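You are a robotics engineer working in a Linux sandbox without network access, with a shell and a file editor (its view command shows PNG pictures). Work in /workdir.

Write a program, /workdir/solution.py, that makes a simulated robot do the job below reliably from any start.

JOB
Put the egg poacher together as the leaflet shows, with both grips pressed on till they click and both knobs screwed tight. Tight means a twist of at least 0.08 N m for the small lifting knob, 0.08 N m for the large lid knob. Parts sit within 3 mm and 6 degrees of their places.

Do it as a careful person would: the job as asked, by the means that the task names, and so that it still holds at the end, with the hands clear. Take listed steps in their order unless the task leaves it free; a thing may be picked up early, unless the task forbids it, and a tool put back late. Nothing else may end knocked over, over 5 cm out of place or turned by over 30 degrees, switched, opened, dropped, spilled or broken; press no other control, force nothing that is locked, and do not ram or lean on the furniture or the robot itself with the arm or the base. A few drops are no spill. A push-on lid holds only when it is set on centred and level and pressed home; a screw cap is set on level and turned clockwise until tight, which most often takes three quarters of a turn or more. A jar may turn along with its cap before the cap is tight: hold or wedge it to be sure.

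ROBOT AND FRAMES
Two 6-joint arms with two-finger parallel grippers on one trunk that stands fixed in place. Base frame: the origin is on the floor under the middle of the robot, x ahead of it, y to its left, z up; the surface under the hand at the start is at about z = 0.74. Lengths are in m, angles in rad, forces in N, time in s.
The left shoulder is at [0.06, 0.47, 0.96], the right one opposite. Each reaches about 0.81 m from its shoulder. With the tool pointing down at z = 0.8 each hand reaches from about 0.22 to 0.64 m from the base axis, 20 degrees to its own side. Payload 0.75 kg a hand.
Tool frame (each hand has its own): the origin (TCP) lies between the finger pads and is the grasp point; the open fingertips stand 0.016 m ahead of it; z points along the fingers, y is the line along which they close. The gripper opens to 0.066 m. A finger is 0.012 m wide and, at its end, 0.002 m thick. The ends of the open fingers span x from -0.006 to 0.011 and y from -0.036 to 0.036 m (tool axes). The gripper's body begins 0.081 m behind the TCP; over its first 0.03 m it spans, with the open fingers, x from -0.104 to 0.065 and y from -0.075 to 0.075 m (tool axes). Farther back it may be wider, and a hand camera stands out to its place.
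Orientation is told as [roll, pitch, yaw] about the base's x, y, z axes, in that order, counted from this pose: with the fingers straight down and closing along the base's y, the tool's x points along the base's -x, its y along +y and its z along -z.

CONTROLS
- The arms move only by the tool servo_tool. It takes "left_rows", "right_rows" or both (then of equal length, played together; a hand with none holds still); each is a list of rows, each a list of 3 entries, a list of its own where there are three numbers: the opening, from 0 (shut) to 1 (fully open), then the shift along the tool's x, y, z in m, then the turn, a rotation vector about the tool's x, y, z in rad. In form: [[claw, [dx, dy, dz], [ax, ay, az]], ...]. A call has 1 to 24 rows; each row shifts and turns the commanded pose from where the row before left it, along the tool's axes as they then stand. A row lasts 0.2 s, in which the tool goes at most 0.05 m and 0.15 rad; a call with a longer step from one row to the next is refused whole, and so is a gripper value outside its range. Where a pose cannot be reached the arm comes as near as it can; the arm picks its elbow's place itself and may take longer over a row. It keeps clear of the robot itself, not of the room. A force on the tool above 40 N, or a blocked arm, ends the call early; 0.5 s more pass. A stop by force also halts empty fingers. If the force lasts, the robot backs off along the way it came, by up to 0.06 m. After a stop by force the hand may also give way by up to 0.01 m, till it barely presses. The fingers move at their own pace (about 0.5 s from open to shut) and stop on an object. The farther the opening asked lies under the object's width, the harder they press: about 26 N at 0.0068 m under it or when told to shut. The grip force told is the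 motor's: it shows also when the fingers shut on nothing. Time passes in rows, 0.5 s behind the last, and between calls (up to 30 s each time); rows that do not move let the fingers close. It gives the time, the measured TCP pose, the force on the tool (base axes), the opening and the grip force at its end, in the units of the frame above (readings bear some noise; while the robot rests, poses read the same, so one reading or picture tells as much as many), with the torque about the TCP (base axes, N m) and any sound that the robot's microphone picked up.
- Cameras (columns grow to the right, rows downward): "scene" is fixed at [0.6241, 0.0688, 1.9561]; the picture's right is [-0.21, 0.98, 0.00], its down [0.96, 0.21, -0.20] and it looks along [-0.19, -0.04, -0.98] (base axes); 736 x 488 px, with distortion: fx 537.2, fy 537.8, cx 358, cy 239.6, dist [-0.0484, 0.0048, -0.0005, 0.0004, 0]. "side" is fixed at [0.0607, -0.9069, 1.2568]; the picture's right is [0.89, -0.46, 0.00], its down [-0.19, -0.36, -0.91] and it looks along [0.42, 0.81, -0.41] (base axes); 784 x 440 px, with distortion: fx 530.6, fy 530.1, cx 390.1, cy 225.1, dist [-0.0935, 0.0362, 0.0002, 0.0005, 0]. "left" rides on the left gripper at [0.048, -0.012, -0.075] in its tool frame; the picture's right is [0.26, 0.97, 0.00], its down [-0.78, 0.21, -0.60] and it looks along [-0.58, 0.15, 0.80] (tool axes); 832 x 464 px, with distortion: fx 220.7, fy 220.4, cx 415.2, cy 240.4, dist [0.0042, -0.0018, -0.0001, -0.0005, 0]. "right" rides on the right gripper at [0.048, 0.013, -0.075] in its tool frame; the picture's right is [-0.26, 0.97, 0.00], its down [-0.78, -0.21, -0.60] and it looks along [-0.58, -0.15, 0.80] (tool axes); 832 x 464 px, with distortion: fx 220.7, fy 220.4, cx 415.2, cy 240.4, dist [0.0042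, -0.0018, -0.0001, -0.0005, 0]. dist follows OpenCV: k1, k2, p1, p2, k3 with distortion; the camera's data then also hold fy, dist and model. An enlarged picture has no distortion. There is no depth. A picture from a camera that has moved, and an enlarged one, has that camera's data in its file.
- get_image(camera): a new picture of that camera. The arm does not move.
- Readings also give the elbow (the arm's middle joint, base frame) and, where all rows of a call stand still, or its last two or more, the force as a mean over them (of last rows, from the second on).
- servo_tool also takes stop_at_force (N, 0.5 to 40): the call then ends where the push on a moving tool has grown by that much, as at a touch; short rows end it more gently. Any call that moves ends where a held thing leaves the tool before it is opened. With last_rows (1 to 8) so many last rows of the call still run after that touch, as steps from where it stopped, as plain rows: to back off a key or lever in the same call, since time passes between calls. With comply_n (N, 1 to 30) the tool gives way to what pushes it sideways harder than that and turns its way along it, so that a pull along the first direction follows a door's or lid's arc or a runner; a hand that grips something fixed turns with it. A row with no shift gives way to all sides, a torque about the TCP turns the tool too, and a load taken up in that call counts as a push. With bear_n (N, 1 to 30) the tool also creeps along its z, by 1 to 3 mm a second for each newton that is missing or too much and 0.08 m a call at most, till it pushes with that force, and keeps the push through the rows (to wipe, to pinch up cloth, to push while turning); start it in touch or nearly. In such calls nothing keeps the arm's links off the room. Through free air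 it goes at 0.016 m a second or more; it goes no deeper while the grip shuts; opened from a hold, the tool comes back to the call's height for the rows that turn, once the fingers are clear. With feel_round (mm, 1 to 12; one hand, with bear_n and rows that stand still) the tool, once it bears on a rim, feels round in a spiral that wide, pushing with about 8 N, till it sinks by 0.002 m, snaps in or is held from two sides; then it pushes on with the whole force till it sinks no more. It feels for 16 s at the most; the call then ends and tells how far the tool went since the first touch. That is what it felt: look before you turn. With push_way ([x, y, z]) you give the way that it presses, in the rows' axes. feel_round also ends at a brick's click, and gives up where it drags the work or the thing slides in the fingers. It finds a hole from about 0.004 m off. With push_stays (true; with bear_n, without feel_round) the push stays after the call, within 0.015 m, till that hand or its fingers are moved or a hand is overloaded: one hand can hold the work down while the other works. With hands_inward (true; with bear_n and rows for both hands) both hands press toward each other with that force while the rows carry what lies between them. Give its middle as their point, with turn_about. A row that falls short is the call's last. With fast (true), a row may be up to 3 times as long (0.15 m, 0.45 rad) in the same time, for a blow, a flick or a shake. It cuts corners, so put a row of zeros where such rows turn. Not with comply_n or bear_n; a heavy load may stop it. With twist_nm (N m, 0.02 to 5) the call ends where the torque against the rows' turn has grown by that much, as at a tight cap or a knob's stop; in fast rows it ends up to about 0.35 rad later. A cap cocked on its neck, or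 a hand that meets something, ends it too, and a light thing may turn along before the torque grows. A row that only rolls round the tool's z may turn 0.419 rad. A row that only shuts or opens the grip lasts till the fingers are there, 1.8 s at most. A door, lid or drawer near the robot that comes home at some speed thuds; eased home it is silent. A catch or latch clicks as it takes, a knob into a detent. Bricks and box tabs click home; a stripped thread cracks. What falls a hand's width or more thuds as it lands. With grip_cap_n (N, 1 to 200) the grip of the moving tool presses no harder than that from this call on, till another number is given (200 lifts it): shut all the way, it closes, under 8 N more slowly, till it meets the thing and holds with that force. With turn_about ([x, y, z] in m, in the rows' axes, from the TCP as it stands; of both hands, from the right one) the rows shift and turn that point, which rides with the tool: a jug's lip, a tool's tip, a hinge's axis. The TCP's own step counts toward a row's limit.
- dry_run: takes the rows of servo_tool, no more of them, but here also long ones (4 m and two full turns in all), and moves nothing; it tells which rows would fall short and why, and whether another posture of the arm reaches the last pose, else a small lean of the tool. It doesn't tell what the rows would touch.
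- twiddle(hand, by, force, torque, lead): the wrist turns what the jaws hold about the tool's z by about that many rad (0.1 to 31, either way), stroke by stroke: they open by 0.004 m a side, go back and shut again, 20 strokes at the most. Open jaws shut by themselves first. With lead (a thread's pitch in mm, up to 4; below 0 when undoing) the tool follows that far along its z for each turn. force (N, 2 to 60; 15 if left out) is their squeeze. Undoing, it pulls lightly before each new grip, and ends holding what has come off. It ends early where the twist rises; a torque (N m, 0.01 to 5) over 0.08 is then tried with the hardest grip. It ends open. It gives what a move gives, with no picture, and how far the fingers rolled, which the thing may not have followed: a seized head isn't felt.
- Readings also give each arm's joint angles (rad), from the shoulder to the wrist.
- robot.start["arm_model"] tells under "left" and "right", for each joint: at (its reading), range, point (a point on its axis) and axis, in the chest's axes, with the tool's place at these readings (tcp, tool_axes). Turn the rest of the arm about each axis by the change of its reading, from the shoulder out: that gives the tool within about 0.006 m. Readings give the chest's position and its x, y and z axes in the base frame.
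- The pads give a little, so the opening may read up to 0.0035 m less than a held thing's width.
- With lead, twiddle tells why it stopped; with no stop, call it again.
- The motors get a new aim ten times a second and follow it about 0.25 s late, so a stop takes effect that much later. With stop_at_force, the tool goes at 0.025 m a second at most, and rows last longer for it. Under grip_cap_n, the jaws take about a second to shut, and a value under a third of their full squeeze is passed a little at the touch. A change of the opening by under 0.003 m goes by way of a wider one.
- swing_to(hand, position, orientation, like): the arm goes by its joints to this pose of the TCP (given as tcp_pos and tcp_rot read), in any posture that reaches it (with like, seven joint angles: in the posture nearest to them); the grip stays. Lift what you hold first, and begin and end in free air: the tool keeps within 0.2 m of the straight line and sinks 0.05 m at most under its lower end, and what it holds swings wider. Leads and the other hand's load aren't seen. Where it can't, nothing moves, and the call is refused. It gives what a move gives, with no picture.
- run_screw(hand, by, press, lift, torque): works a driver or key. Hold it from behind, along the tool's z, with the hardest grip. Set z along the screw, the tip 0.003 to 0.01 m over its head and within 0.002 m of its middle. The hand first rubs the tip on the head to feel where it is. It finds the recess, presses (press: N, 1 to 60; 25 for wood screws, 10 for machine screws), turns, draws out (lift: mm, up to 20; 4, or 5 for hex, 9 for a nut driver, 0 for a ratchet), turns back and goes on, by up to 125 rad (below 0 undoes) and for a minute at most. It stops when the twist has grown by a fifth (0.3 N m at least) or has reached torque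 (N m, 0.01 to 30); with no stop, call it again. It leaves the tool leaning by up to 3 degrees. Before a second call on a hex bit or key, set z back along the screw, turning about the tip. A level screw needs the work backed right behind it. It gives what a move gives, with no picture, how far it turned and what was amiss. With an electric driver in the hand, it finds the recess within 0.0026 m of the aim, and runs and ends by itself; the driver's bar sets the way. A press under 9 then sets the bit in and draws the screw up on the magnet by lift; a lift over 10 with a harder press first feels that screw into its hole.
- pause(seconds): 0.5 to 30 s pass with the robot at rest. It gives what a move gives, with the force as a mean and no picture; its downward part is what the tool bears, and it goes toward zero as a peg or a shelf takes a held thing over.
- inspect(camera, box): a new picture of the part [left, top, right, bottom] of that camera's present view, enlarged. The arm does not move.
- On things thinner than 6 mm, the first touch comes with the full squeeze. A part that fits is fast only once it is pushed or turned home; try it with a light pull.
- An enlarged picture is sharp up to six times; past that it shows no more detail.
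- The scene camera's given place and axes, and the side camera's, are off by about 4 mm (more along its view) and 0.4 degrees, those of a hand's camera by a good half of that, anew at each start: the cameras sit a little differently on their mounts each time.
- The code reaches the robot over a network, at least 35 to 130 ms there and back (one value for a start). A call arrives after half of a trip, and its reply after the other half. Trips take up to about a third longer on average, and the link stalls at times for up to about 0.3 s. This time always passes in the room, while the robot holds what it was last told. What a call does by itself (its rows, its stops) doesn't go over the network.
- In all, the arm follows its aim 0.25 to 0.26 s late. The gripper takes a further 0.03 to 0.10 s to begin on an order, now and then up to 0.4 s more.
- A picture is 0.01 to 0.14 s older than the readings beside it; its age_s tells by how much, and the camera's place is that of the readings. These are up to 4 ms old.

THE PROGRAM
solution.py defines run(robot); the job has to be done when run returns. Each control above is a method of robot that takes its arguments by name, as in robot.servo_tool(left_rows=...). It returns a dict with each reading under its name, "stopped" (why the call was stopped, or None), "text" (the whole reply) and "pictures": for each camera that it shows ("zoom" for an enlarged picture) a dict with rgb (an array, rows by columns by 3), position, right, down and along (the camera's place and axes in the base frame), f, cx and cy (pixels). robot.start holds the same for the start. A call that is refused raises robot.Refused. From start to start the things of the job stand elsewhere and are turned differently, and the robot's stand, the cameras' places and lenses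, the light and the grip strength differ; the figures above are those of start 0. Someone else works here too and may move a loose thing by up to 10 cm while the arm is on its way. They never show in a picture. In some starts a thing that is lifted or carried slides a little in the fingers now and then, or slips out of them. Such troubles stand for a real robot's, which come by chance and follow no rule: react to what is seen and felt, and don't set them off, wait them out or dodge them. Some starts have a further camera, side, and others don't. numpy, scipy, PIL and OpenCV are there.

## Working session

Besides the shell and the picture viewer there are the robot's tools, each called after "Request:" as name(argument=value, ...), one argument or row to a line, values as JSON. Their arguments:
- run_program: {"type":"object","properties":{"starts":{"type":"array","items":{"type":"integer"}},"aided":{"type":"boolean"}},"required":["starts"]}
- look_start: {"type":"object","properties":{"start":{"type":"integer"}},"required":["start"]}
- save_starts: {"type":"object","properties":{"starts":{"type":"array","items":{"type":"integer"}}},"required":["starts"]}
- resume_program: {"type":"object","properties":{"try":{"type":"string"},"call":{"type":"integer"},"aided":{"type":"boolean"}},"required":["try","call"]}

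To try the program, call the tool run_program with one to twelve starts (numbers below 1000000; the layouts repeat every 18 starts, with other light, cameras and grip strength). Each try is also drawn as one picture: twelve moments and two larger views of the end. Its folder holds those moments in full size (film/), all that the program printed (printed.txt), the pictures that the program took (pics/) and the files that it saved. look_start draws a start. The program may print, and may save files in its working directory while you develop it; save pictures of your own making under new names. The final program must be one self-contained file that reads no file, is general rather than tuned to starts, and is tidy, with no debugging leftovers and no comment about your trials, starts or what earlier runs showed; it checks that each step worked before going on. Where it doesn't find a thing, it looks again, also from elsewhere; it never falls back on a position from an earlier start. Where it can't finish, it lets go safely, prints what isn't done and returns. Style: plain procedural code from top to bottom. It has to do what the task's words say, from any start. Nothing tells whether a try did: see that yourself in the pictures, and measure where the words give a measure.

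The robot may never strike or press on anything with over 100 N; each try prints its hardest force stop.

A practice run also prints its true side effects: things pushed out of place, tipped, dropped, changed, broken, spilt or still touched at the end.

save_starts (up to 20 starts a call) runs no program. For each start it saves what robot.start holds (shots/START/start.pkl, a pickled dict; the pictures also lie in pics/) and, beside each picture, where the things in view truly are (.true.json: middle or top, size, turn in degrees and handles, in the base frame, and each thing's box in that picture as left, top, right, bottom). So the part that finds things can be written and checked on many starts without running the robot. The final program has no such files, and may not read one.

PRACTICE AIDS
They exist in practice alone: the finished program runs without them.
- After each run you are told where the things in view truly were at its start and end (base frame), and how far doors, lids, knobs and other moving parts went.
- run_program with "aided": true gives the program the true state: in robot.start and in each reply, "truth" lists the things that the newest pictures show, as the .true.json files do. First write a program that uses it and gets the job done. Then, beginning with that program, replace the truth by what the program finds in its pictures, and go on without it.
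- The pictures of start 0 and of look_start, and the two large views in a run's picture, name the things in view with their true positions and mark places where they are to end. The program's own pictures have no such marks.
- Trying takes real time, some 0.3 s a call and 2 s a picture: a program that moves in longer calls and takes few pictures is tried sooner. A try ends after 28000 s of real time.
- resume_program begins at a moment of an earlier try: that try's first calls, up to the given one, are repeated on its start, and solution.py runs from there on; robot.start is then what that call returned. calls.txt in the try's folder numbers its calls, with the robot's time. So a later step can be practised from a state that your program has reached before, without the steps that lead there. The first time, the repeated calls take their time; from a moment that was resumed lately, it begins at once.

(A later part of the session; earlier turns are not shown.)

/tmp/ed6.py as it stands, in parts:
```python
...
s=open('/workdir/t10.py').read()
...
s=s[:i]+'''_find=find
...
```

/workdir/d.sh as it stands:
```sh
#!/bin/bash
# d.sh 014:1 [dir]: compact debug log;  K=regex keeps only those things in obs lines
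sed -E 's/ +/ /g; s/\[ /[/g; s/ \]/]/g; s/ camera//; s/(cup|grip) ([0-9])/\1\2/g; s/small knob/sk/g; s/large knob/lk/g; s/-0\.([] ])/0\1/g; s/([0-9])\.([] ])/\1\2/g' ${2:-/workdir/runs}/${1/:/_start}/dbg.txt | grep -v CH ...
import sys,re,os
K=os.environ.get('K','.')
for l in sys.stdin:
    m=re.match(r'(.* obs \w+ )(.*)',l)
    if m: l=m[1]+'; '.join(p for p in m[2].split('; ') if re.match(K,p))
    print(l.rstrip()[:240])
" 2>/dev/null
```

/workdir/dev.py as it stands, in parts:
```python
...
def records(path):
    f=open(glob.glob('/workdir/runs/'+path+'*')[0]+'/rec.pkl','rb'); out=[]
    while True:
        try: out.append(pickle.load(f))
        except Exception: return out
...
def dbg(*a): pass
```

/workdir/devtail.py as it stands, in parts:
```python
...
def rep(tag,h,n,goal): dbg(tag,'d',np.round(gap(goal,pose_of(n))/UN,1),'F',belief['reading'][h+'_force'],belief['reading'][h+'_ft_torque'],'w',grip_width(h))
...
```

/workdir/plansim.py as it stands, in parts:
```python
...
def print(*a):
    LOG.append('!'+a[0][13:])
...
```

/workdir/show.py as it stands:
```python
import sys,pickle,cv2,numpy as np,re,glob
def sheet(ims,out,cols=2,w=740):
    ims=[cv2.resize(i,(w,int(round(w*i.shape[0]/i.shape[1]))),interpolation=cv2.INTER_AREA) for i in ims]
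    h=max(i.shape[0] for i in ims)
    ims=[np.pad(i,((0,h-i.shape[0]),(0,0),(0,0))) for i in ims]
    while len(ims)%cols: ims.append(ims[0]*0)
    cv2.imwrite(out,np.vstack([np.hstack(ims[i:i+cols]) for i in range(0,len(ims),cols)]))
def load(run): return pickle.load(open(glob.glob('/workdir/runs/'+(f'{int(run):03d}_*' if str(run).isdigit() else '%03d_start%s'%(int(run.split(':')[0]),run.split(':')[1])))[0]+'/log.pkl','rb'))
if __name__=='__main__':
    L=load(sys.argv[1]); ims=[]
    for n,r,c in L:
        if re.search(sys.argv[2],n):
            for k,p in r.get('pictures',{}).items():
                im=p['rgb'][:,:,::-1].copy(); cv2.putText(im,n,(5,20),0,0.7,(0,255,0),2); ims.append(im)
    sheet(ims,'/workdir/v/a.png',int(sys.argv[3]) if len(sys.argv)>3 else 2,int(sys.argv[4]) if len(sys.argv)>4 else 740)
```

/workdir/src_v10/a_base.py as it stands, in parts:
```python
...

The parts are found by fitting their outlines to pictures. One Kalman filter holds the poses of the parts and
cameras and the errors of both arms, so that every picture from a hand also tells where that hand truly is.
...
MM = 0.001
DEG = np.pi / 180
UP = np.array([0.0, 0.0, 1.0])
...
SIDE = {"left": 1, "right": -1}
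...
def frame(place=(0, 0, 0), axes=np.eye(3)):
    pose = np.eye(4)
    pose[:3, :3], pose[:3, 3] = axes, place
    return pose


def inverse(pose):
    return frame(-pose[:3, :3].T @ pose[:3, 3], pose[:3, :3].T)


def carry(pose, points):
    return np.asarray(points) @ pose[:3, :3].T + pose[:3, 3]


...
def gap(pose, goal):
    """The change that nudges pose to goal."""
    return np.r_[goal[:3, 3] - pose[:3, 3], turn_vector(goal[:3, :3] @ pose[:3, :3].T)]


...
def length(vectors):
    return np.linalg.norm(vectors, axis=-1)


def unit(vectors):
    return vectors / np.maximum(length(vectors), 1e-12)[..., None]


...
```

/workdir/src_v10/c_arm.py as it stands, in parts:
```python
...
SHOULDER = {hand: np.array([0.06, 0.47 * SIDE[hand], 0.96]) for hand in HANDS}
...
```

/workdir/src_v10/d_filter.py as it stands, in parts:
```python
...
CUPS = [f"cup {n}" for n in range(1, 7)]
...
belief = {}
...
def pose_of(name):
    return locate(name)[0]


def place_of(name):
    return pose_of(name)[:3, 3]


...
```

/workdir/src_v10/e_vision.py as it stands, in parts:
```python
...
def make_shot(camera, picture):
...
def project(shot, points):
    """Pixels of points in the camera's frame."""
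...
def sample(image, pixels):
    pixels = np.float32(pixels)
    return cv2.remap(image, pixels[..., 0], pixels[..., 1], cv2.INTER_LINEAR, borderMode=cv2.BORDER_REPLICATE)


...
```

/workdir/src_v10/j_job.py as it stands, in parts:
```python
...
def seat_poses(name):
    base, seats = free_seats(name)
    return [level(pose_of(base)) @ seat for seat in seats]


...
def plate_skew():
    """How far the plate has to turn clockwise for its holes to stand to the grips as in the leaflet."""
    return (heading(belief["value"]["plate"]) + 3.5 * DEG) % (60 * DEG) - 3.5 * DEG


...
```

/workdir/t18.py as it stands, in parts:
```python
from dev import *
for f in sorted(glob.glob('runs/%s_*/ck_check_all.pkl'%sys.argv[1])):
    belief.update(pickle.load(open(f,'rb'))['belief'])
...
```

View /workdir/v/a.png

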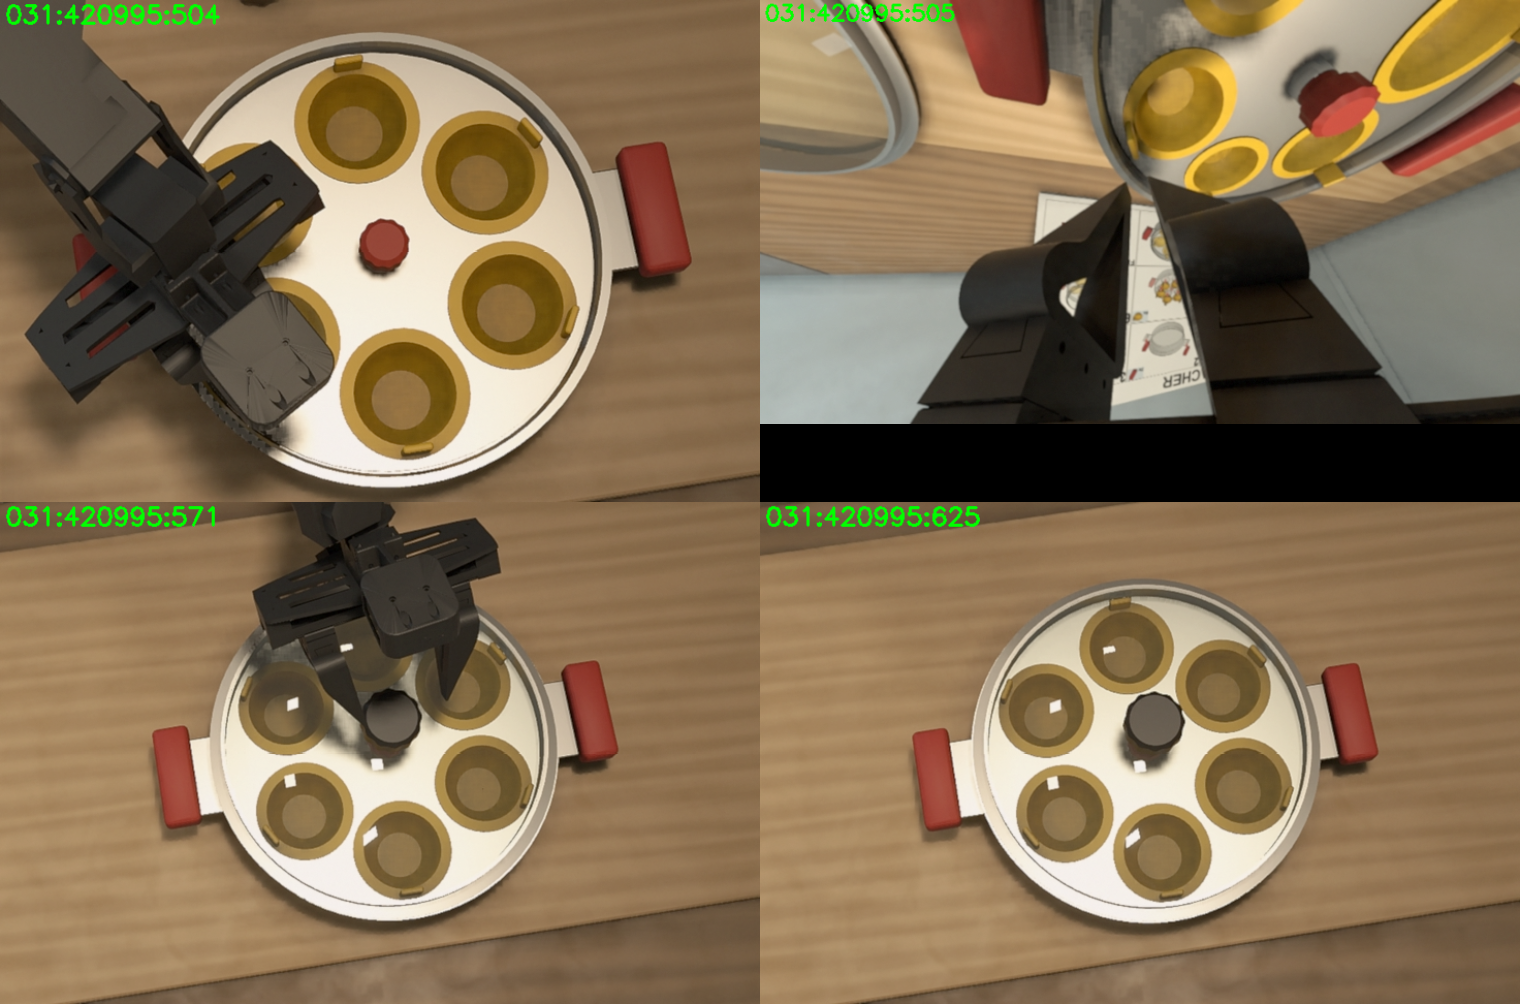

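```bash
cd /workdir && cat > t20.py <<'E'
from dev import *
r='runs/031_start420995'; f=open(r+'/rec.pkl','rb')
belief.update(pickle.load(open(r+'/ck_check_all.pkl','rb'))['belief'])
for i in range(626): n,kw,rep=pickle.load(f)
pic=list(rep['pictures'].values())[0]; pic['rgb']=cv2.imdecode(pic['rgb'],1); shot=make_shot('scene',pic)
ims=[]
for c in CUPS:
    P=pose_of(c); seat=min(seat_poses(c),key=lambda s:length(s[:3,3]-P[:3,3])); T=frame(P[:3,3],seat[:3,:3])
    g=np.stack(np.meshgrid(np.linspace(-.045,.045,400),np.linspace(.045,-.045,400)),-1); pts=np.c_[g.reshape(-1,2),np.full(160000,.0479)]
    px=project(shot,carry(inverse(pose_of('scene'))@T,pts)).reshape(400,400,2)
    im=np.uint8(sample(np.float32(pic['rgb']),px))[:,:,::-1].copy(); cv2.line(im,(200,200),(400,200),(255,0,0),1); cv2.putText(im,'%s %.1f'%(c,gap(seat,P)[5]/DEG),(5,22),0,.7,(0,0,255),2); ims.append(im)
cv2.imwrite('v/a.png',np.vstack([np.hstack(ims[:3]),np.hstack(ims[3:])]))
E
python3 t20.py
```

```text
(no output)
```

View /workdir/v/a.png

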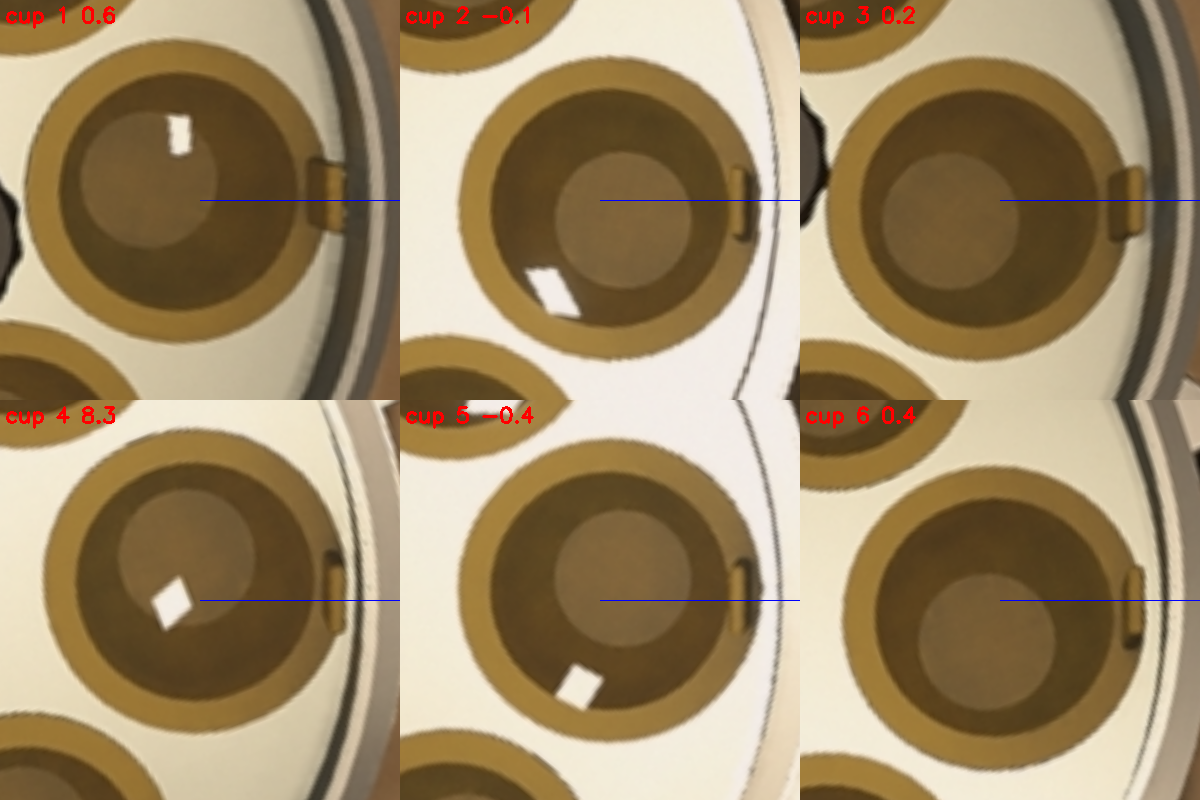

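View /workdir/start0/pics/000_scene.png

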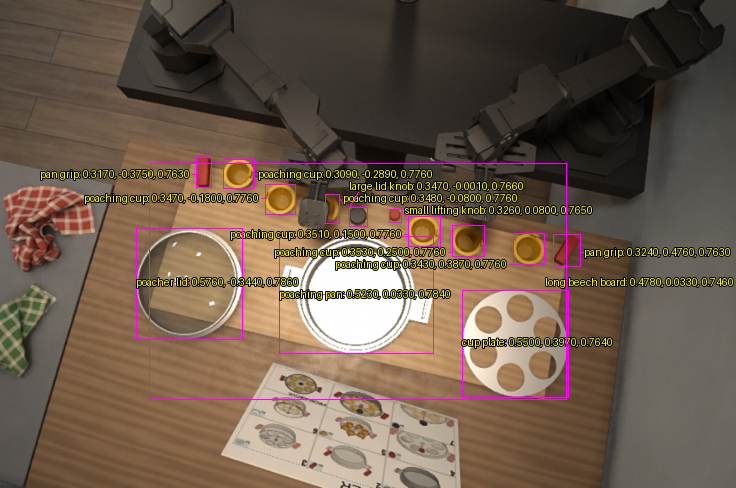

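```bash
cd /workdir && for s in 491238 79678 313014 78627; do echo == $s; ./d.sh 032:$s | grep -E "swung|plate left|MISS cup|CUPS" | cut -c1-130 | grep -v CUPS; done
```

```text
== 491238
[101 147s] PLAN plate left cost 0.5 pitch 30
[259 431s] swung0 d [0 -1.6 9.4 -0.2 -0.5 -0.1] F [-5.4, 3.5, -0.9] [-0.03, -0.08, 0.04] w 0.0242
[264 437s] swung d [0.6 0 3.2 0 0.3 0] F [-4.9, 4.4, -2.2] [-0.03, -0.08, -0.02] w 0.0242
[268 440s] plate left -0.1 [0.65 0.12 0.18 0.17]
[297 473s] MISS cup6 [1.2 0.1 0.25 1.06]
[330 507s] MISS cup4 [1.54 -0.03 1.27 1.24]
[357 537s] MISS cup5 [1.72 -0.32 1.07 0.31]
[388 575s] MISS cup2 [1.05 0.07 0.03 0.52]
[417 608s] MISS cup1 [0.96 -0.15 0.4 0.71]
[429 630s] swung0 d [1.5 -0.5 9.1 1.8 0 1.8] F [-7.4, 6.0, -1.9] [0.08, 0.02, 0.14] w 0.0244
[433 635s] swung d [-0.3 -0.3 2.7 -0.5 0.2 0.1] F [-0.1, -0.3, -2.1] [0.02, -0.06, 0.04] w 0.0243
[437 638s] plate left 0.8 [1.38 0.14 0.06 0.82]
[467 672s] MISS cup3 [1.39 0.13 0.11 0.4]
== 79678
[100 136s] PLAN plate left cost 0.7 pitch 30
[263 413s] swung0 d [0.5 -0.9 11.5 -0.2 -0.4 -0.1] F [-6.1, 4.1, -0.9] [-0.04, -0.04, 0.02] w 0.024
[266 416s] swung d [-0.5 -0.7 3.4 -0.1 0.3 -0.1] F [0.7, -0.4, -4.0] [-0.04, 0.03, -0.02] w 0.024
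[270 419s] plate left 0.2 [1.37 0.04 0.04 0.2]
[302 451s] MISS cup3 [0.44 -0.17 0.17 1.72]
[328 477s] MISS cup1 [1.13 -0.01 1.74 3.27]
[361 512s] MISS cup5 [1.15 -0.06 0.15 1.26]
[388 537s] MISS cup1 [1.19 -0.44 0.33 2.2]
[423 576s] MISS cup6 [2.31 0.02 0.21 0.14]
[461 615s] MISS cup2 [1.02 -0.07 0.85 0.33]
[473 635s] swung0 d [1.6 -0.6 9 -0.2 -0.6 0.6] F [-6.9, 5.5, -1.2] [0.1, -0.01, 0.15] w 0.0246
[478 641s] swung d [0.3 0.5 4.9 0.5 -0.1 -0.1] F [-3.5, 1.8, -1.7] [0.01, -0.04, 0.06] w 0.0246
[482 644s] plate left -0.4 [1.07 0.18 0.04 0.43]
[516 682s] MISS cup4 [0.84 0.02 0.21 0.44]
== 313014
[99 140s] PLAN plate left cost 0.6 pitch 30
[298 489s] MISS cup3 [0.68 -0.11 0.39 1.67]
[352 556s] MISS cup1 [1.1 -0.05 0.07 0.29]
[380 587s] MISS cup2 [2.02 0.05 0.23 0.38]
[411 631s] MISS cup5 [1.11 -0.45 0.47 0.62]
[456 678s] MISS cup6 [1 0.18 0.29 1.49]
[469 700s] swung0 d [1.3 0.8 8.4 -0.6 -1.1 0] F [-6.7, 3.9, -1.8] [-0.01, -0.05, 0.04] w 0.024
[470 702s] swung d [0.2 0.2 4 -0.4 -0.2 -0.1] F [-6.9, 5.2, -2.7] [-0.04, -0.02, -0.03] w 0.024
[474 704s] plate left -0.1 [1.22 0.06 0.04 0.13]
[507 742s] MISS cup4 [2.32 0.16 0.32 0.34]
== 78627
[107 133s] PLAN plate left cost 0.5 pitch 25
[266 418s] swung0 d [1.1 -0.7 8.4 -1.6 -1.4 -0.1] F [-6.3, 4.5, -0.8] [-0.02, -0.03, 0.04] w 0.0248
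[267 420s] swung d [0.4 0 4.9 -0.1 0.3 -0.2] F [-4.9, 3.8, -1.0] [-0.04, -0.04, -0.01] w 0.0248
[271 423s] plate left -0.2 [1.23 0.55 1.25 0.2]
[303 456s] MISS cup4 [1.01 -0.07 0.08 0.73]
[329 483s] MISS cup3 [0.46 -0.22 0.46 0.44]
[362 519s] MISS cup5 [1.17 -0.29 0.64 0.9]
[404 568s] MISS cup6 [0.96 0.28 0.12 0.13]
[438 603s] MISS cup2 [0.89 0 0.38 0.8]
[452 627s] swung0 d [1.8 -0.6 7.1 -1.7 -0.7 0.1] F [-6.6, 5.9, -1.2] [0.07, 0.0, 0.11] w 0.0245
[455 631s] swung d [1 -0.2 4.4 -0.2 -0.3 -0.3] F [-3.2, 3.0, -2.5] [0.03, -0.04, -0.03] w 0.0245
[459 634s] plate left -0.1 [1.25 0.21 0.3 0.05]
[500 677s] MISS cup1 [1.84 0.75 1.16 0.48]
```

```bash
cd /workdir && cat > t21.py <<'E'
from dev import *
import re
A=[];C=[]
for r in sorted(glob.glob('runs/%s_*'%sys.argv[1])):
    try: belief.update(pickle.load(open(r+'/ck_check_all.pkl','rb'))['belief'])
    except Exception as e: continue
    t=open(r+'/dbg.txt').read().split('STEP fit_lid')[0]
    h=re.findall(r'STROKES (\w+)',t)[-1]; sw=re.findall(r'swung d \[(.*?)\]',t)
    o=(place_of('plate')-place_of('pan'))/MM; rad=unit((place_of('pan')-SHOULDER[h])*[1,1,0]); tan=np.cross(UP,rad)
    s=np.array(sw[-1].split(),float) if sw else np.full(6,np.nan)
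    A.append([o@rad,o@tan,plate_skew()/DEG,s[:3]@rad,s[:3]@tan,s[5],SIDE[h]])
    for c in CUPS:
        P=pose_of(c); seat=min(seat_poses(c),key=lambda s:length(s[:3,3]-P[:3,3])); C.append(np.r_[(inverse(seat)@P)[:2,3],(P-seat)[:2,3]]/MM)
A=np.array(A);C=np.array(C); print(A.round(1)); print(np.nanmean(A,0),np.nanstd(A,0)); print(C.mean(0),C.std(0))
E
python3 t21.py '03[123]'
```

```text
[[ 0.4 -0.4 -0.4  0.1  0.   0.   1. ]
 [-0.4  1.  -0.2  0.6 -0.7 -0.6  1. ]
 [-0.3  1.1  0.1 -0.   0.1 -0.3  1. ]
 [ 0.8 -0.  -0.2  0.1  0.5 -0.3  1. ]
 [-0.7  0.1 -0.4  0.1  0.7 -0.   1. ]
 [ 0.2  0.7 -0.5  0.   0.3  0.1  1. ]
 [ 0.3  0.5 -0.4 -0.6  0.1 -0.1  1. ]
 [ 0.4  0.5 -0.3  0.6 -0.6 -0.2  1. ]
 [ 0.7  0.5 -0.5  0.5  0.6  0.   1. ]
 [-0.2  1.1 -0.   0.1  0.9  0.1  1. ]
 [-0.8  0.6 -1.  -0.  -0.3 -0.4  1. ]
 [ 0.   0.1 -0.1  0.5  0.2 -0.3  1. ]
 [-0.4 -0.2 -0.4  0.1  0.6 -0.1  1. ]
 [-1.   0.4 -0.2  0.   0.3 -0.1  1. ]
 [-1.3  0.6 -0.   0.3  1.2 -0.2  1. ]
 [-0.5 -0.1 -0.3 -0.2  0.6  0.1  1. ]
 [-0.7  0.6  1.  -0.  -0.4  0.1  1. ]
 [ 0.4  1.  -0.  -0.7  0.6 -0.3  1. ]
 [ 0.   0.5 -0.1 -0.  -0.6 -0.2  1. ]
 [-1.3  0.2 -0.1  0.9  0.5 -0.3  1. ]
 [-1.1 -0.8 -0.6 -0.1  0.6 -0.1  1. ]
 [-0.3  0.3 -1.3 -0.6 -0.4 -0.4  1. ]
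 [-1.1  0.1  0.3 -0.4  1.3  0.1  1. ]
 [-0.  -0.4 -0.3  0.6  0.7 -0.1  1. ]
 [ 0.8  1.3 -0.1  0.1  0.  -0.3  1. ]
 [ 0.   1.1 -0.2 -0.3  1.   0.2  1. ]
 [-1.4  0.2 -1.   0.3 -0.6  0.1  1. ]
 [-1.3  1.1  0.  -1.7 -0.7 -0.7  1. ]
 [-0.1  0.1 -0.4  0.3 -0.3 -0.1  1. ]
 [-1.1  0.2 -0.1 -1.5 -0.2 -0.5  1. ]
 [ 1.1 -1.  -0.6  0.4  0.3 -0.1  1. ]
 [-1.   0.6 -0.4  0.   0.3 -0.4  1. ]
 [-0.5 -1.2 -0.8  0.1 -0.6 -0.3  1. ]
 [-0.  -0.1 -0.3  0.7 -0.  -0.   1. ]
 [-0.5  0.9 -0.5  0.6  0.1 -0.4  1. ]]
[-0.31  0.32 -0.31  0.02  0.17 -0.17  1.  ] [0.67 0.6  0.39 0.55 0.55 0.22 0.  ]
[-0.44 -0.15 -0.15  0.2 ] [0.64 0.77 0.76 0.77]
```

```bash
cd /workdir && sed -n 70,140p devtail.py; cat mk.sh; cat ed.py; cat mkfinal.py; grep -h "CHECKPOINT fit_lid" runs/032_start{491238,79678,313014,78627}/dbg.txt; cat tr.sh
```

```text
    dbg("STEP", step.__name__, *names); checkpoint("%s%s" % (step.__name__, "".join(names).replace(" ", "")))
    if step.__name__ in globals().get("STOP_AT", ()): raise Mishap("dev stop")
    return _persist(step, *names)
def resume_at(robot, run, ck, n):
    import glob
    restore(robot, glob.glob('/workdir/runs/%s/ck_%s.pkl' % (run, ck))[0], n)
    k = [i for i, e in enumerate(STEPS) if e[1].__name__ + "".join(e[2:]).replace(" ", "") == ck][0]
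    try:
        for e in STEPS[k:]: persist(*e[1:])
    except Mishap as m: print(m)
    clear_hands()
_run = run
def run(robot):
    t = time.time(); c = time.process_time()
    try: _run(Proxy(robot))
    except Exception: dbg(traceback.format_exc()); print(traceback.format_exc()[-600:])
    try: dbg("FINAL", "; ".join("%s %s" % (n, np.round(seat_miss(n) / UN[1:5], 1)) for n in THINGS[2:] if mounted(n)), "skew %.1f" % (plate_skew() / DEG))
    except Exception: pass
    dbg("END real %.0f cpu %.0f" % (time.time()-t, time.process_time()-c))
def resume_any(robot, run, ck, n):
    """restores an earlier checkpoint, brings aims up to call n, and starts with a recovery"""
    import glob, re
    d = glob.glob('/workdir/runs/%s' % run)[0]
    restore(robot, d + '/ck_%s.pkl' % ck, n)
    f = open(d + '/rec.pkl', 'rb'); first = int(re.search(r'CHECKPOINT %s call (\d+)' % ck, open(d + '/dbg.txt').read())[1])
    for i in range(n + 1):
        name, kw, r = pickle.load(f)
        for h in HANDS if i == 0 else ():
            tool, camera = read_pose(r, h), camera_pose(r["pictures"][h]); mount = frame(CAMERA_MOUNT * [1, SIDE[h], 1], tool[:3, :3].T @ camera[:3, :3])
            drive[h].update(mount=mount, bias=gap(tool @ mount, camera)[:3])
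        for h in HANDS:
            for claw, s, t in kw.get(h + '_rows', []) if i > first else []:
                a = drive[h]['aim']; drive[h].update(aim=nudged(a, np.r_[a[:3, :3] @ s, a[:3, :3] @ t]), opening=claw * FULL_OPENING)
    recover()
    k = [i for i, e in enumerate(STEPS) if e[1].__name__ + "".join(e[2:]).replace(" ", "") == ck][0]
    try:
        for e in STEPS[k:k + 1]: persist(*e[1:])
    except Mishap as m: print(m)
    clear_hands()
#!/bin/bash
# mk.sh [experiment.py]: dev build of solution.py
cd /workdir; ( echo 'import os; os.environ["OMP_NUM_THREADS"]=os.environ["OPENBLAS_NUM_THREADS"]="1"'; cat src/*.py $1 devtail.py ) > solution.py; python3 -c "import solution"
def sub(f,a,b):
    import glob
    f=(glob.glob('/workdir/src/'+f+'*')+['/workdir/'+f])[0]
    s=open(f).read(); assert s.count(a)==1,(f,a,s.count(a)); open(f,'w').write(s.replace(a,b))
def between(f,a,b,new):
    import glob
    f=(glob.glob('/workdir/src/'+f+'*')+['/workdir/'+f])[0]; s=open(f).read(); i=s.index(a); j=s.index(b,i) if b else len(s); open(f,'w').write(s[:i]+new+s[j:])
import glob,re
s=''.join(open(f).read() for f in sorted(glob.glob('/workdir/src/*.py')))
s=''.join(l for l in s.splitlines(True) if not re.match(r'\s*(dbg|rep)\(',l)).rstrip()+'\n'
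open('/workdir/final.py','w').write(s)
import ast,collections
t=ast.parse(s)
used=collections.Counter(n.id for n in ast.walk(t) if isinstance(n,ast.Name) and isinstance(n.ctx,ast.Load))
for n in t.body:
    names=[n.name] if isinstance(n,ast.FunctionDef) else [x.id for x in ast.walk(n) if isinstance(x,ast.Name) and isinstance(x.ctx,ast.Store)] if isinstance(n,ast.Assign) else [a.name for a in n.names] if isinstance(n,(ast.Import,ast.ImportFrom)) else []
    for x in names:
        if not used[x]: print('unused',x)
    if isinstance(n,ast.FunctionDef):
        st={x.id for x in ast.walk(n) if isinstance(x,ast.Name) and isinstance(x.ctx,ast.Store)}|{a.arg for a in ast.walk(n) if isinstance(a,ast.arg)}
        ld={x.id for x in ast.walk(n) if isinstance(x,ast.Name) and isinstance(x.ctx,ast.Load)}
        if st-ld-{'_'}: print('unused in',n.name,st-ld-{'_'})
for i,l in enumerate(s.splitlines(),1):
    if len(l)>120: print(i,l)
print(len(s.splitlines()),'lines')
[467 672s] CHECKPOINT fit_lid call 467
[516 682s] CHECKPOINT fit_lid call 516
[507 742s] CHECKPOINT fit_lid call 507
[500 677s] CHECKPOINT fit_lid call 500
grep -E ' TR |EST|played|stroke|swung|Error|left [-0-9]' runs/${1/:/_start}/dbg.txt | grep -v obs | python3 -c "
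import sys,re
last=''
for l in sys.stdin:
    l=l.rstrip()
    if 'played' in l: tag=l.split('played')[1][:9]; continue
    if ' TR img' in l:
        b=l.split('img')[1]
        if b!=last: print(l[:5],globals().get('tag',''),b)
        last=b
    else: print(l[:170])
" | sed 's/  */ /g'
```

```bash
cd /workdir && cat src/g_plan.py
```

```text
# ---------------------------------------------------------------- choosing a hand and a hold

FINGERTIP = np.array([3.4, 0, 15.5]) * MM
EASY, USABLE = 4, 40
PAN_REACH = 0.72
LID_DOME = lathe([(115, 21), (90, 33), (60, 42), (30, 47), (10, 48)])

# How each kind of part is held when it stands upright, lies on its side (its x up) or is upside down:
# the x and z of the fingers' ends in its frame and its width there (mm), and the yaws that the hand may have.
ROUND, ACROSS, ALONG = range(0, 360, 15), (-90, 90), (0, 180)
HOLDS = {"pan": [(120.5, 53, 7, ACROSS)],
         "plate": [(0, 3.9, 19.6, ROUND)],
         "lid": [(0, 49.3, 21.6, ROUND)],
         "grip": [(0, 6, 26, ACROSS), (-3, 11, 22, ACROSS), (0, 16, 26, ACROSS)],
         "cup": [(31, 34, 3.7, ACROSS), (31, 34, 3.7, ACROSS), (0, 25, 57.5, ALONG)],
         "small knob": [(0, 12, 26, ROUND), (-6, 16, 26, ALONG), (0, 21, 26, ALONG)],
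         "large knob": [(0, 12.5, 40, ROUND), (-6, 17, 40, ALONG), (0, 23, 40, ALONG)]}

# The tilts (degrees) from which a part that is let go comes to rest in each of these three ways.
RESTS = {"plate": [(0,)], "lid": [(0,)], "grip": [(0, 40), (90, 122), (180,)], "cup": [(0, 45, -45), (), (164,)],
         "small knob": [(0, 15), (90, -90), (180,)], "large knob": [(0, 15), (90, -90), (180,)]}

CELL = 3 * MM
MAP_CORNER, MAP_SIZE = np.array([0.0, -0.75]), np.array([330, 500])


def surface_points(lathes, blocks, spacing=5 * MM):
    points = []
    for part in lathes:
        for radius, height in part["points"]:
            angles = np.linspace(0, 2 * np.pi, int(2 * np.pi * radius / spacing) + 2)
            points.append(part["at"] + np.c_[radius * np.cos(angles), radius * np.sin(angles), height + 0 * angles])
    for part in blocks:
        corners = part["corners"] + 0.8 * part["rounding"] * BLOCK_SIGNS
        points += [np.linspace(corners[a], corners[b], int(length(corners[a] - corners[b]) / spacing) + 2)
                   for a, b, _, _ in BLOCK_EDGES]
    return np.concatenate(points)


SURFACES = {kind: surface_points([*form["lathes"]] + [LID_DOME] * (kind == "lid"), form["blocks"])
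            for kind, form in SHAPES.items()}


def sheet_points(corners, spacing):
    """Points all over a face with four corners, given row by row."""
    a, b, c, d = np.asarray(corners, float)
    across, down = (int(max(length(q - p), length(s - r)) / spacing) + 2 for p, q, r, s in ((a, b, c, d), (a, c, b, d)))
    return np.linspace(np.linspace(a, b, across), np.linspace(c, d, across), down).reshape(-1, 3)


@functools.lru_cache
def skin(kind):
    """Points all over a part, dense enough to fill the cells of the relief."""
    form, spacing, points = SHAPES[kind], 0.7 * CELL, []
    for part in [*form["lathes"]] + [LID_DOME] * (kind == "lid"):
        profile = [point for a, b in zip(part["points"], part["points"][1:])
                   for point in np.linspace(a, b, int(length(b - a) / spacing) + 2)]
        points.append(surface_points([dict(part, points=profile)], [], spacing))
        for hole in part["holes"]:
            points[-1] = points[-1][length(points[-1][:, :2] - np.array(hole) * MM) > HOLE_RADIUS * MM]
    for part in form["blocks"]:
        corners = part["corners"] + part["rounding"] * BLOCK_SIGNS
        points += [sheet_points(corners[face], spacing) for face in BLOCK_FACES]
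    return np.concatenate(points)


def standing(*skipped):
    """The known things that no hand holds, but for the skipped ones and what they carry."""
    apart = [*skipped] + [rider for name in (*HANDS, *skipped) for rider in riders(name)]
    return [name for name in known() if name not in apart]


def cells(points):
    index = np.clip(np.rint((points[..., :2] - MAP_CORNER) / CELL), 0, MAP_SIZE - 1).astype(int)
    return index[..., 0], index[..., 1]


def relief(names, widening):
    """A map of the height of the table with these things on it, their edges moved out (or in) by so many cells."""
    heights = np.full(MAP_SIZE, TABLE_Z)
    for name in names:
        points = carry(pose_of(name), skin(KIND[name]))
        np.maximum.at(heights, cells(points), BOARD_Z if name == "board" else points[:, 2])
    brush = cv2.getStructuringElement(cv2.MORPH_ELLIPSE, 2 * (2 * abs(widening) + 1,))
    return (cv2.dilate if widening > 0 else cv2.erode)(heights, brush)


def obstacles(*skipped):
    """Points on the parts, the robot's stand, the leaflet and what may stand beside the table; and the relief."""
    x, y, _ = place_of("board")
    sides, walls = y + np.array([-0.5, 0.5]) * LEAFLET_WIDTH, (y - ROOM_WIDTH, y + ROOM_WIDTH)
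    room = [grid((STAND_FRONT - 0.1, STAND_FRONT), walls, STAND_Z),
            np.r_[grid([STAND_FRONT], walls, TABLE_Z), grid([STAND_FRONT], walls, STAND_Z)],
            np.r_[grid([x + LEAFLET_FOOT], sides, TABLE_Z), grid([x + LEAFLET_FOOT + 0.1], sides, 0.99)]]
    room += [np.r_[grid((0.1, 0.75), [wall], TABLE_Z), grid((0.1, 0.75), [wall], 1.04)] for wall in walls]
    points = [sheet_points(corners, 0.018) for corners in room]
    points += [carry(pose_of(name), SURFACES[KIND[name]]) for name in standing(*skipped)]
    return np.concatenate(points), relief(standing(*skipped), -2)


def clearance(pose, width, around):
    """How far the fingers, and how far the rest of a hand at this pose, stay from the obstacles around."""
    points, solids = carry(inverse(pose), around[0]), hand_solids(width)
    points = points[np.abs(points + 0.1 * UP).max(1) < 0.13]
    corners = carry(pose, solids["corners"])
    room = np.minimum((solids["normals"] @ points.T - solids["offsets"][..., None]).max(1).min(1, initial=1),
                      np.min(corners[..., 2] - around[1][cells(corners)], 1))
    return room[solids["tracked"]].min(), room[~solids["tracked"]].min()


def strain(hand, pose):
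    """How awkward a pose is for the arm: 0 is easy, and 1 is as far as it should go."""
    joints, wrist = solve_arm(hand, pose) - belief["value"][hand][:6], wrist_offset(hand, pose)
    stop = np.minimum(joints - JOINT_LOW, JOINT_HIGH - joints).min()
    return max(0, (length(wrist) - 0.53) / 0.055, 1.3 - stop / (30 * DEG), 1.6 - joints[4] / (20 * DEG),
               (0.22 - length(wrist[:2])) / 0.1, abs(joints[3]) / (40 * DEG) - 1.5)


def backed(pose, distance):
    """The tool's pose drawn back as nearly straight up as its fingers allow."""
    return shifted(pose, distance * unit(UP - pose[2, 1] * pose[:3, 1]))


def pose_cost(hand, pose, width, around, hover):
    """How bad it is to come down to this pose from the hover height; below 1 is good."""
    if pose[2, 2] > -0.3 or length(wrist_offset(hand, pose)) > FULL_REACH:
        return np.inf
    worst = max(strain(hand, pose), strain(hand, backed(pose, hover)) - 0.15)
    if worst > 1.15:
        return np.inf
    tips, body = clearance(pose, width, around)
    tight = max(0, 1.3 - tips / (3 * MM), 1.3 - body / (14 * MM))
    return worst ** 2 + tight ** 2 + 60 * max(worst - 1, tight - 1, 0)


def posture(name):
    """0 if the part stands upright, 1 if it lies on its side, 2 if it is upside down."""
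    quarters = tilt(pose_of(name)) / (np.pi / 2)
    return 0 if name in LARGE else 2 * round(quarters / 2) if name in CUPS else round(quarters)


def width_of(name):
    holder = belief["holder"][name]
    return drive[holder]["load width"] if holder in HANDS else HOLDS[KIND[name]][posture(name)][2] * MM


def hold_pose(kind, yaw, pitch, quarters=0):
    """The tool's pose in the frame of a part that it holds; with a positive pitch it leans to its camera's side."""
    (x, z, _, _), upright = HOLDS[kind][quarters], turn([0, quarters * np.pi / 2, 0])
    axes = upright @ turn_z(yaw) @ TOOL_DOWN @ turn([0, -pitch, 0])
    return frame(([x, 0, z] + 5 * abs(np.sin(pitch)) * upright[:, 2]) * MM - axes @ FINGERTIP, axes)


def hold_choices(name):
    """Each hand and hold in which the part can be moved now, with what that hold costs by itself."""
    if belief["holder"][name] in HANDS:
        return [(belief["holder"][name], inverse(belief["value"][name]), 0)]
    kind, quarters = KIND[name], posture(name)
    return [(hand, hold_pose(kind, yaw * DEG, pitch * DEG, quarters), (pitch / 60) ** 2)
            for hand in HANDS for yaw in HOLDS[kind][quarters][3] for pitch in range(-30, 60, 5)]


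def hold_costs(name, holds, poses, spare):
    """The cost of each hold (columns) with the part at each pose (rows) and the fingers opened by spare."""
    around, width, costs = obstacles(name), width_of(name) + spare, {}

    def cost(hand, pose):
        key = (hand, *np.round(pose[:3].ravel(), 3))
        if key not in costs:
            costs[key] = pose_cost(hand, pose, width, around, 0.04)
        return costs[key]

    return np.array([[cost(hand, pose @ hold) + own for hand, hold, own in holds] for pose in poses])


def usable_holds(name):
    """The holds in which the part can be taken from where it is, with what that costs."""
    holds = hold_choices(name)
    if belief["holder"][name] in HANDS:
        return holds
    costs = hold_costs(name, holds, [pose_of(name)], 2 * MM if belief["holder"][name] else 8 * MM)[0]
    return [(hand, hold, cost) for (hand, hold, _), cost in zip(holds, costs) if cost < USABLE]


def plan_move(name, goals, biases=0):
    """The best way to bring a part to one of several poses: its cost, the hand, the hold and that pose's index."""
    holds = usable_holds(name)
    if not holds:
        return np.inf, None, None, None
    costs = hold_costs(name, holds, goals, 4 * MM)
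    index, choice = np.unravel_index(np.argmin(costs + np.reshape(biases, (-1, 1))), costs.shape)
    return costs[index, choice], *holds[choice][:2], index


def free_spots(name):
    """Places with room for the part: the best one in each of nine strips across the board, near ones preferred."""
    free = np.uint8(relief(standing(name), 1) < BOARD_Z + MM)
    spots = carry(pose_of("board"), grid(np.linspace(-0.11, 0.07, 7), np.linspace(-0.38, 0.38, 27)))
    spots = spots.reshape(7, 9, 3, 3).swapaxes(0, 1).reshape(9, -1, 3)
    rooms = cv2.distanceTransform(free, cv2.DIST_L2, 5)[cells(spots)] * CELL - SHAPES[KIND[name]]["radius"]
    best = np.arange(9), np.argmax(rooms.clip(max=0.04) - 0.05 * np.abs(spots[..., 0] - 0.42), 1)
    return [(x, y, BOARD_Z) for x, y, _ in spots[best][rooms[best] >= min(5 * MM, rooms[best].max())]]


def rest_poses(name, tilts):
    """Poses with these tilts in which the part can be let go just over the board."""
    rests = [frame(axes=turn([0, -tip * DEG, 0])) for tip in tilts]
    for rest in rests:
        rest[2, 3] = 2 * MM * (tilt(rest) > 0) - carry(rest, SURFACES[KIND[name]])[:, 2].min()
        if belief["holder"][name] in HANDS:
            ends = FINGERTIP + grid((-5 * MM, 5 * MM), np.array([-0.5, 0.5]) * (width_of(name) + 8 * MM))
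            rest[2, 3] += np.clip(2.5 * MM - carry(rest @ inverse(belief["value"][name]), ends)[:, 2].min(), 0, 0.01)
    return [frame(spot, turn_z(yaw * DEG)) @ rest for spot in free_spots(name) for yaw in range(0, 360, 30)
            for rest in rests]


def plan_rest(name, seats=()):
    """The best way to put a part on the board: more upright than now, or else where it can be taken on to a seat.

    Returns its cost, the hand, the hold and the pose in which to let go.
    """
    rests, onward = RESTS[KIND[name]], 0
    if posture(name):
        seats = rest_poses(name, sum(rests[:posture(name)], ()))
        cost, hand, hold, index = plan_move(name, seats, [2 * tilt(seat) for seat in seats])
        if cost < 3 * EASY:
            return cost, hand, hold, seats[index]
    held = belief["holder"][name] in HANDS
    goals = rest_poses(name, sum(rests, ()) if held else rests[posture(name)][:1])
    if seats and not held:
        holds = hold_choices(name)
        costs = hold_costs(name, holds, seats, 4 * MM).min(0)
        holds = [(*holds[index][:2], costs[index]) for index in np.argsort(costs)[:12]]
        onward = hold_costs(name, holds, goals, 8 * MM).min(1).clip(max=USABLE)
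    cost, hand, hold, index = plan_move(name, goals, onward + np.array([4 * tilt(goal) for goal in goals]))
    return cost, hand, hold, goals[index or 0]


def crowding(name, shifts, skipped=("board",)):
    """For each shift of a part, how many of its points would then lie under, over or close beside other parts."""
    heights, points = relief(standing(name, *skipped), 2), carry(pose_of(name), SURFACES[KIND[name]])
    floor = max(points[:, 2].min(), TABLE_Z) + 1.5 * MM
    return np.array([np.sum(heights[cells(points + shift)] > floor) for shift in shifts])


def in_pan(name):
    """Whether a part lies in the pan, or a large one on it."""
    return length((place_of(name) - place_of("pan"))[:2]) < (0.21 if name in LARGE else 0.11)


def way_out(name):
    """The shifts that lift a part, first drawing it away from what it could catch on."""
    shifts = grid(*2 * [5 * MM * np.arange(-15, 16)])
    slide = shifts[np.argmin(crowding(name, shifts) + length(shifts) / (3 * MM))]
    return [slide + 5 * MM * UP, 0.02 * UP] if slide.any() and not in_pan(name) else [0.02 * UP]


def plan_slide():
    """How to slide the pan to where both arms reach it well: the cost, the hand, its hold on the rim and the shift."""
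    def distance(shift):
        return np.max([length((place_of("pan") + shift - SHOULDER[hand])[..., :2]) for hand in HANDS], 0)

    shifts, plans = grid(*2 * [0.01 * np.arange(-10, 11)]), [(np.inf, None, None, None)]
    if distance(0) > PAN_REACH:
        blocked = np.maximum(crowding("pan", shifts), crowding("pan", shifts / 2)) > crowding("pan", [0])
        shift = shifts[np.argmin(distance(shifts).clip(min=PAN_REACH - 0.03) + 0.1 * length(shifts) + blocked)]
        around, spins = obstacles(), np.outer([-DEG, DEG], [45, 70, 90, 110, 135]).ravel()
        for (hand, hold, own), spin in itertools.product(hold_choices("pan"), spins):
            if distance(shift) < distance(0) - 0.01 and not riders(hand):
                hold = frame(axes=turn_z(spin)) @ hold
                pose = pose_of("pan") @ hold
                cost = sum(pose_cost(hand, shifted(pose, way), 0.025, around, 0.04) for way in (0, shift))
                plans.append((cost + own + length(np.cross(pose[:3, 1], unit(shift))), hand, hold, shift))
    return min(plans, key=lambda plan: plan[0])


def plan_push(name):
    """How shut fingers best push a part toward free room: the cost, the hand, its first pose and its shift."""
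    points, around, plans = carry(pose_of(name), SURFACES[KIND[name]]), obstacles(name), []
    foot = np.r_[middle_of(name)[:2], points[:, 2].min() + 8 * MM]
    for angle in np.radians(range(0, 360, 20)):
        way, hollow = turn_z(angle)[:, 0], name in CUPS and not posture(name)
        start = foot + 4 * MM * UP if hollow else foot + way * (np.min((points - foot) @ way) - 9 * MM)
        blocked = crowding(name, np.outer([0.02, 0.04], way), ()).sum() / len(points)
        outward = np.abs((foot + 0.04 * way - place_of("board"))[:2] / [0.15, 0.42]).max()
        for hand, yaw, pitch in itertools.product(HANDS, range(0, 360, 45), (-35, 0, 20, 40, 55)):
            axes = turn_z(angle + yaw * DEG) @ TOOL_DOWN @ turn([0, -pitch * DEG, 0])
            pose, shift = frame(start - axes @ FINGERTIP, axes), (0.058 if hollow else 0.046) * way
            cost = sum(pose_cost(hand, shifted(pose, step), 0, around, 0.04) for step in (0, shift))
            plans.append((cost + 30 * blocked + 3 * outward ** 2 + (pitch / 60) ** 2, hand, pose, shift))
    return min(plans, key=lambda plan: plan[0])


def plan_view(name, way):
    """The best hand and tool pose for a look at a part from this direction, and the cost."""
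    around, marks, plans = obstacles(), carry(pose_of(name), SURFACES[KIND[name]][::7]), []
    for hand, yaw, lean in itertools.product(HANDS, np.radians(range(0, 360, 20)), (0, 0.5)):
        mount = belief["value"][hand + " camera"]
        axes = turn_z(yaw) @ TOOL_DOWN @ turn([0, -lean, 0])
        pose = frame(marks.mean(0) + 0.19 * unit(way) - axes @ mount[:3, 3], axes)
        seen = carry(inverse(pose @ mount), marks)
        unseen = np.any(np.abs(seen[:, :2]) > seen[:, 2:] * [1.3, 0.85], 1) | shape_hides(
            fingers(FULL_OPENING), mount[:3, 3], carry(inverse(pose), marks), 3 * MM)
        plans.append((pose_cost(hand, pose, FULL_OPENING, around, 0) + 8 * unseen.mean()
                      + 0.1 * length(solve_arm(hand, pose) - belief["joints"][hand]), hand, pose))
    return min(plans, key=lambda plan: plan[0])


def plan_strokes(name):
    """The longest stroke that turns a mounted knob: the hand, its pitch, and its yaw at the start and at the end."""
    around, width, centre, plans = obstacles(name), width_of(name) + 14 * MM, frame(place_of(name)), []
    for hand, pitch in itertools.product(HANDS, np.radians(range(15, 60, 5))):
        toward = place_of(name) - SHOULDER[hand]
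        yaws = np.arctan2(toward[1], toward[0]) + np.radians(range(75, -76, -5))
        free = [pose_cost(hand, centre @ hold_pose(name, yaw, pitch), width, around, 0) < 1.1 for yaw in yaws]
        for good, group in itertools.groupby(zip(free, yaws), lambda pair: pair[0]):
            span = [yaw for _, yaw in group]
            plans += [(span[0] - span[-1] - 0.9 * pitch, hand, pitch, span[0], span[-1])] * int(good and len(span) > 6)
    if not plans:
        raise Mishap(f"no hand can turn the {name}")
    return max(plans)[1:]
```

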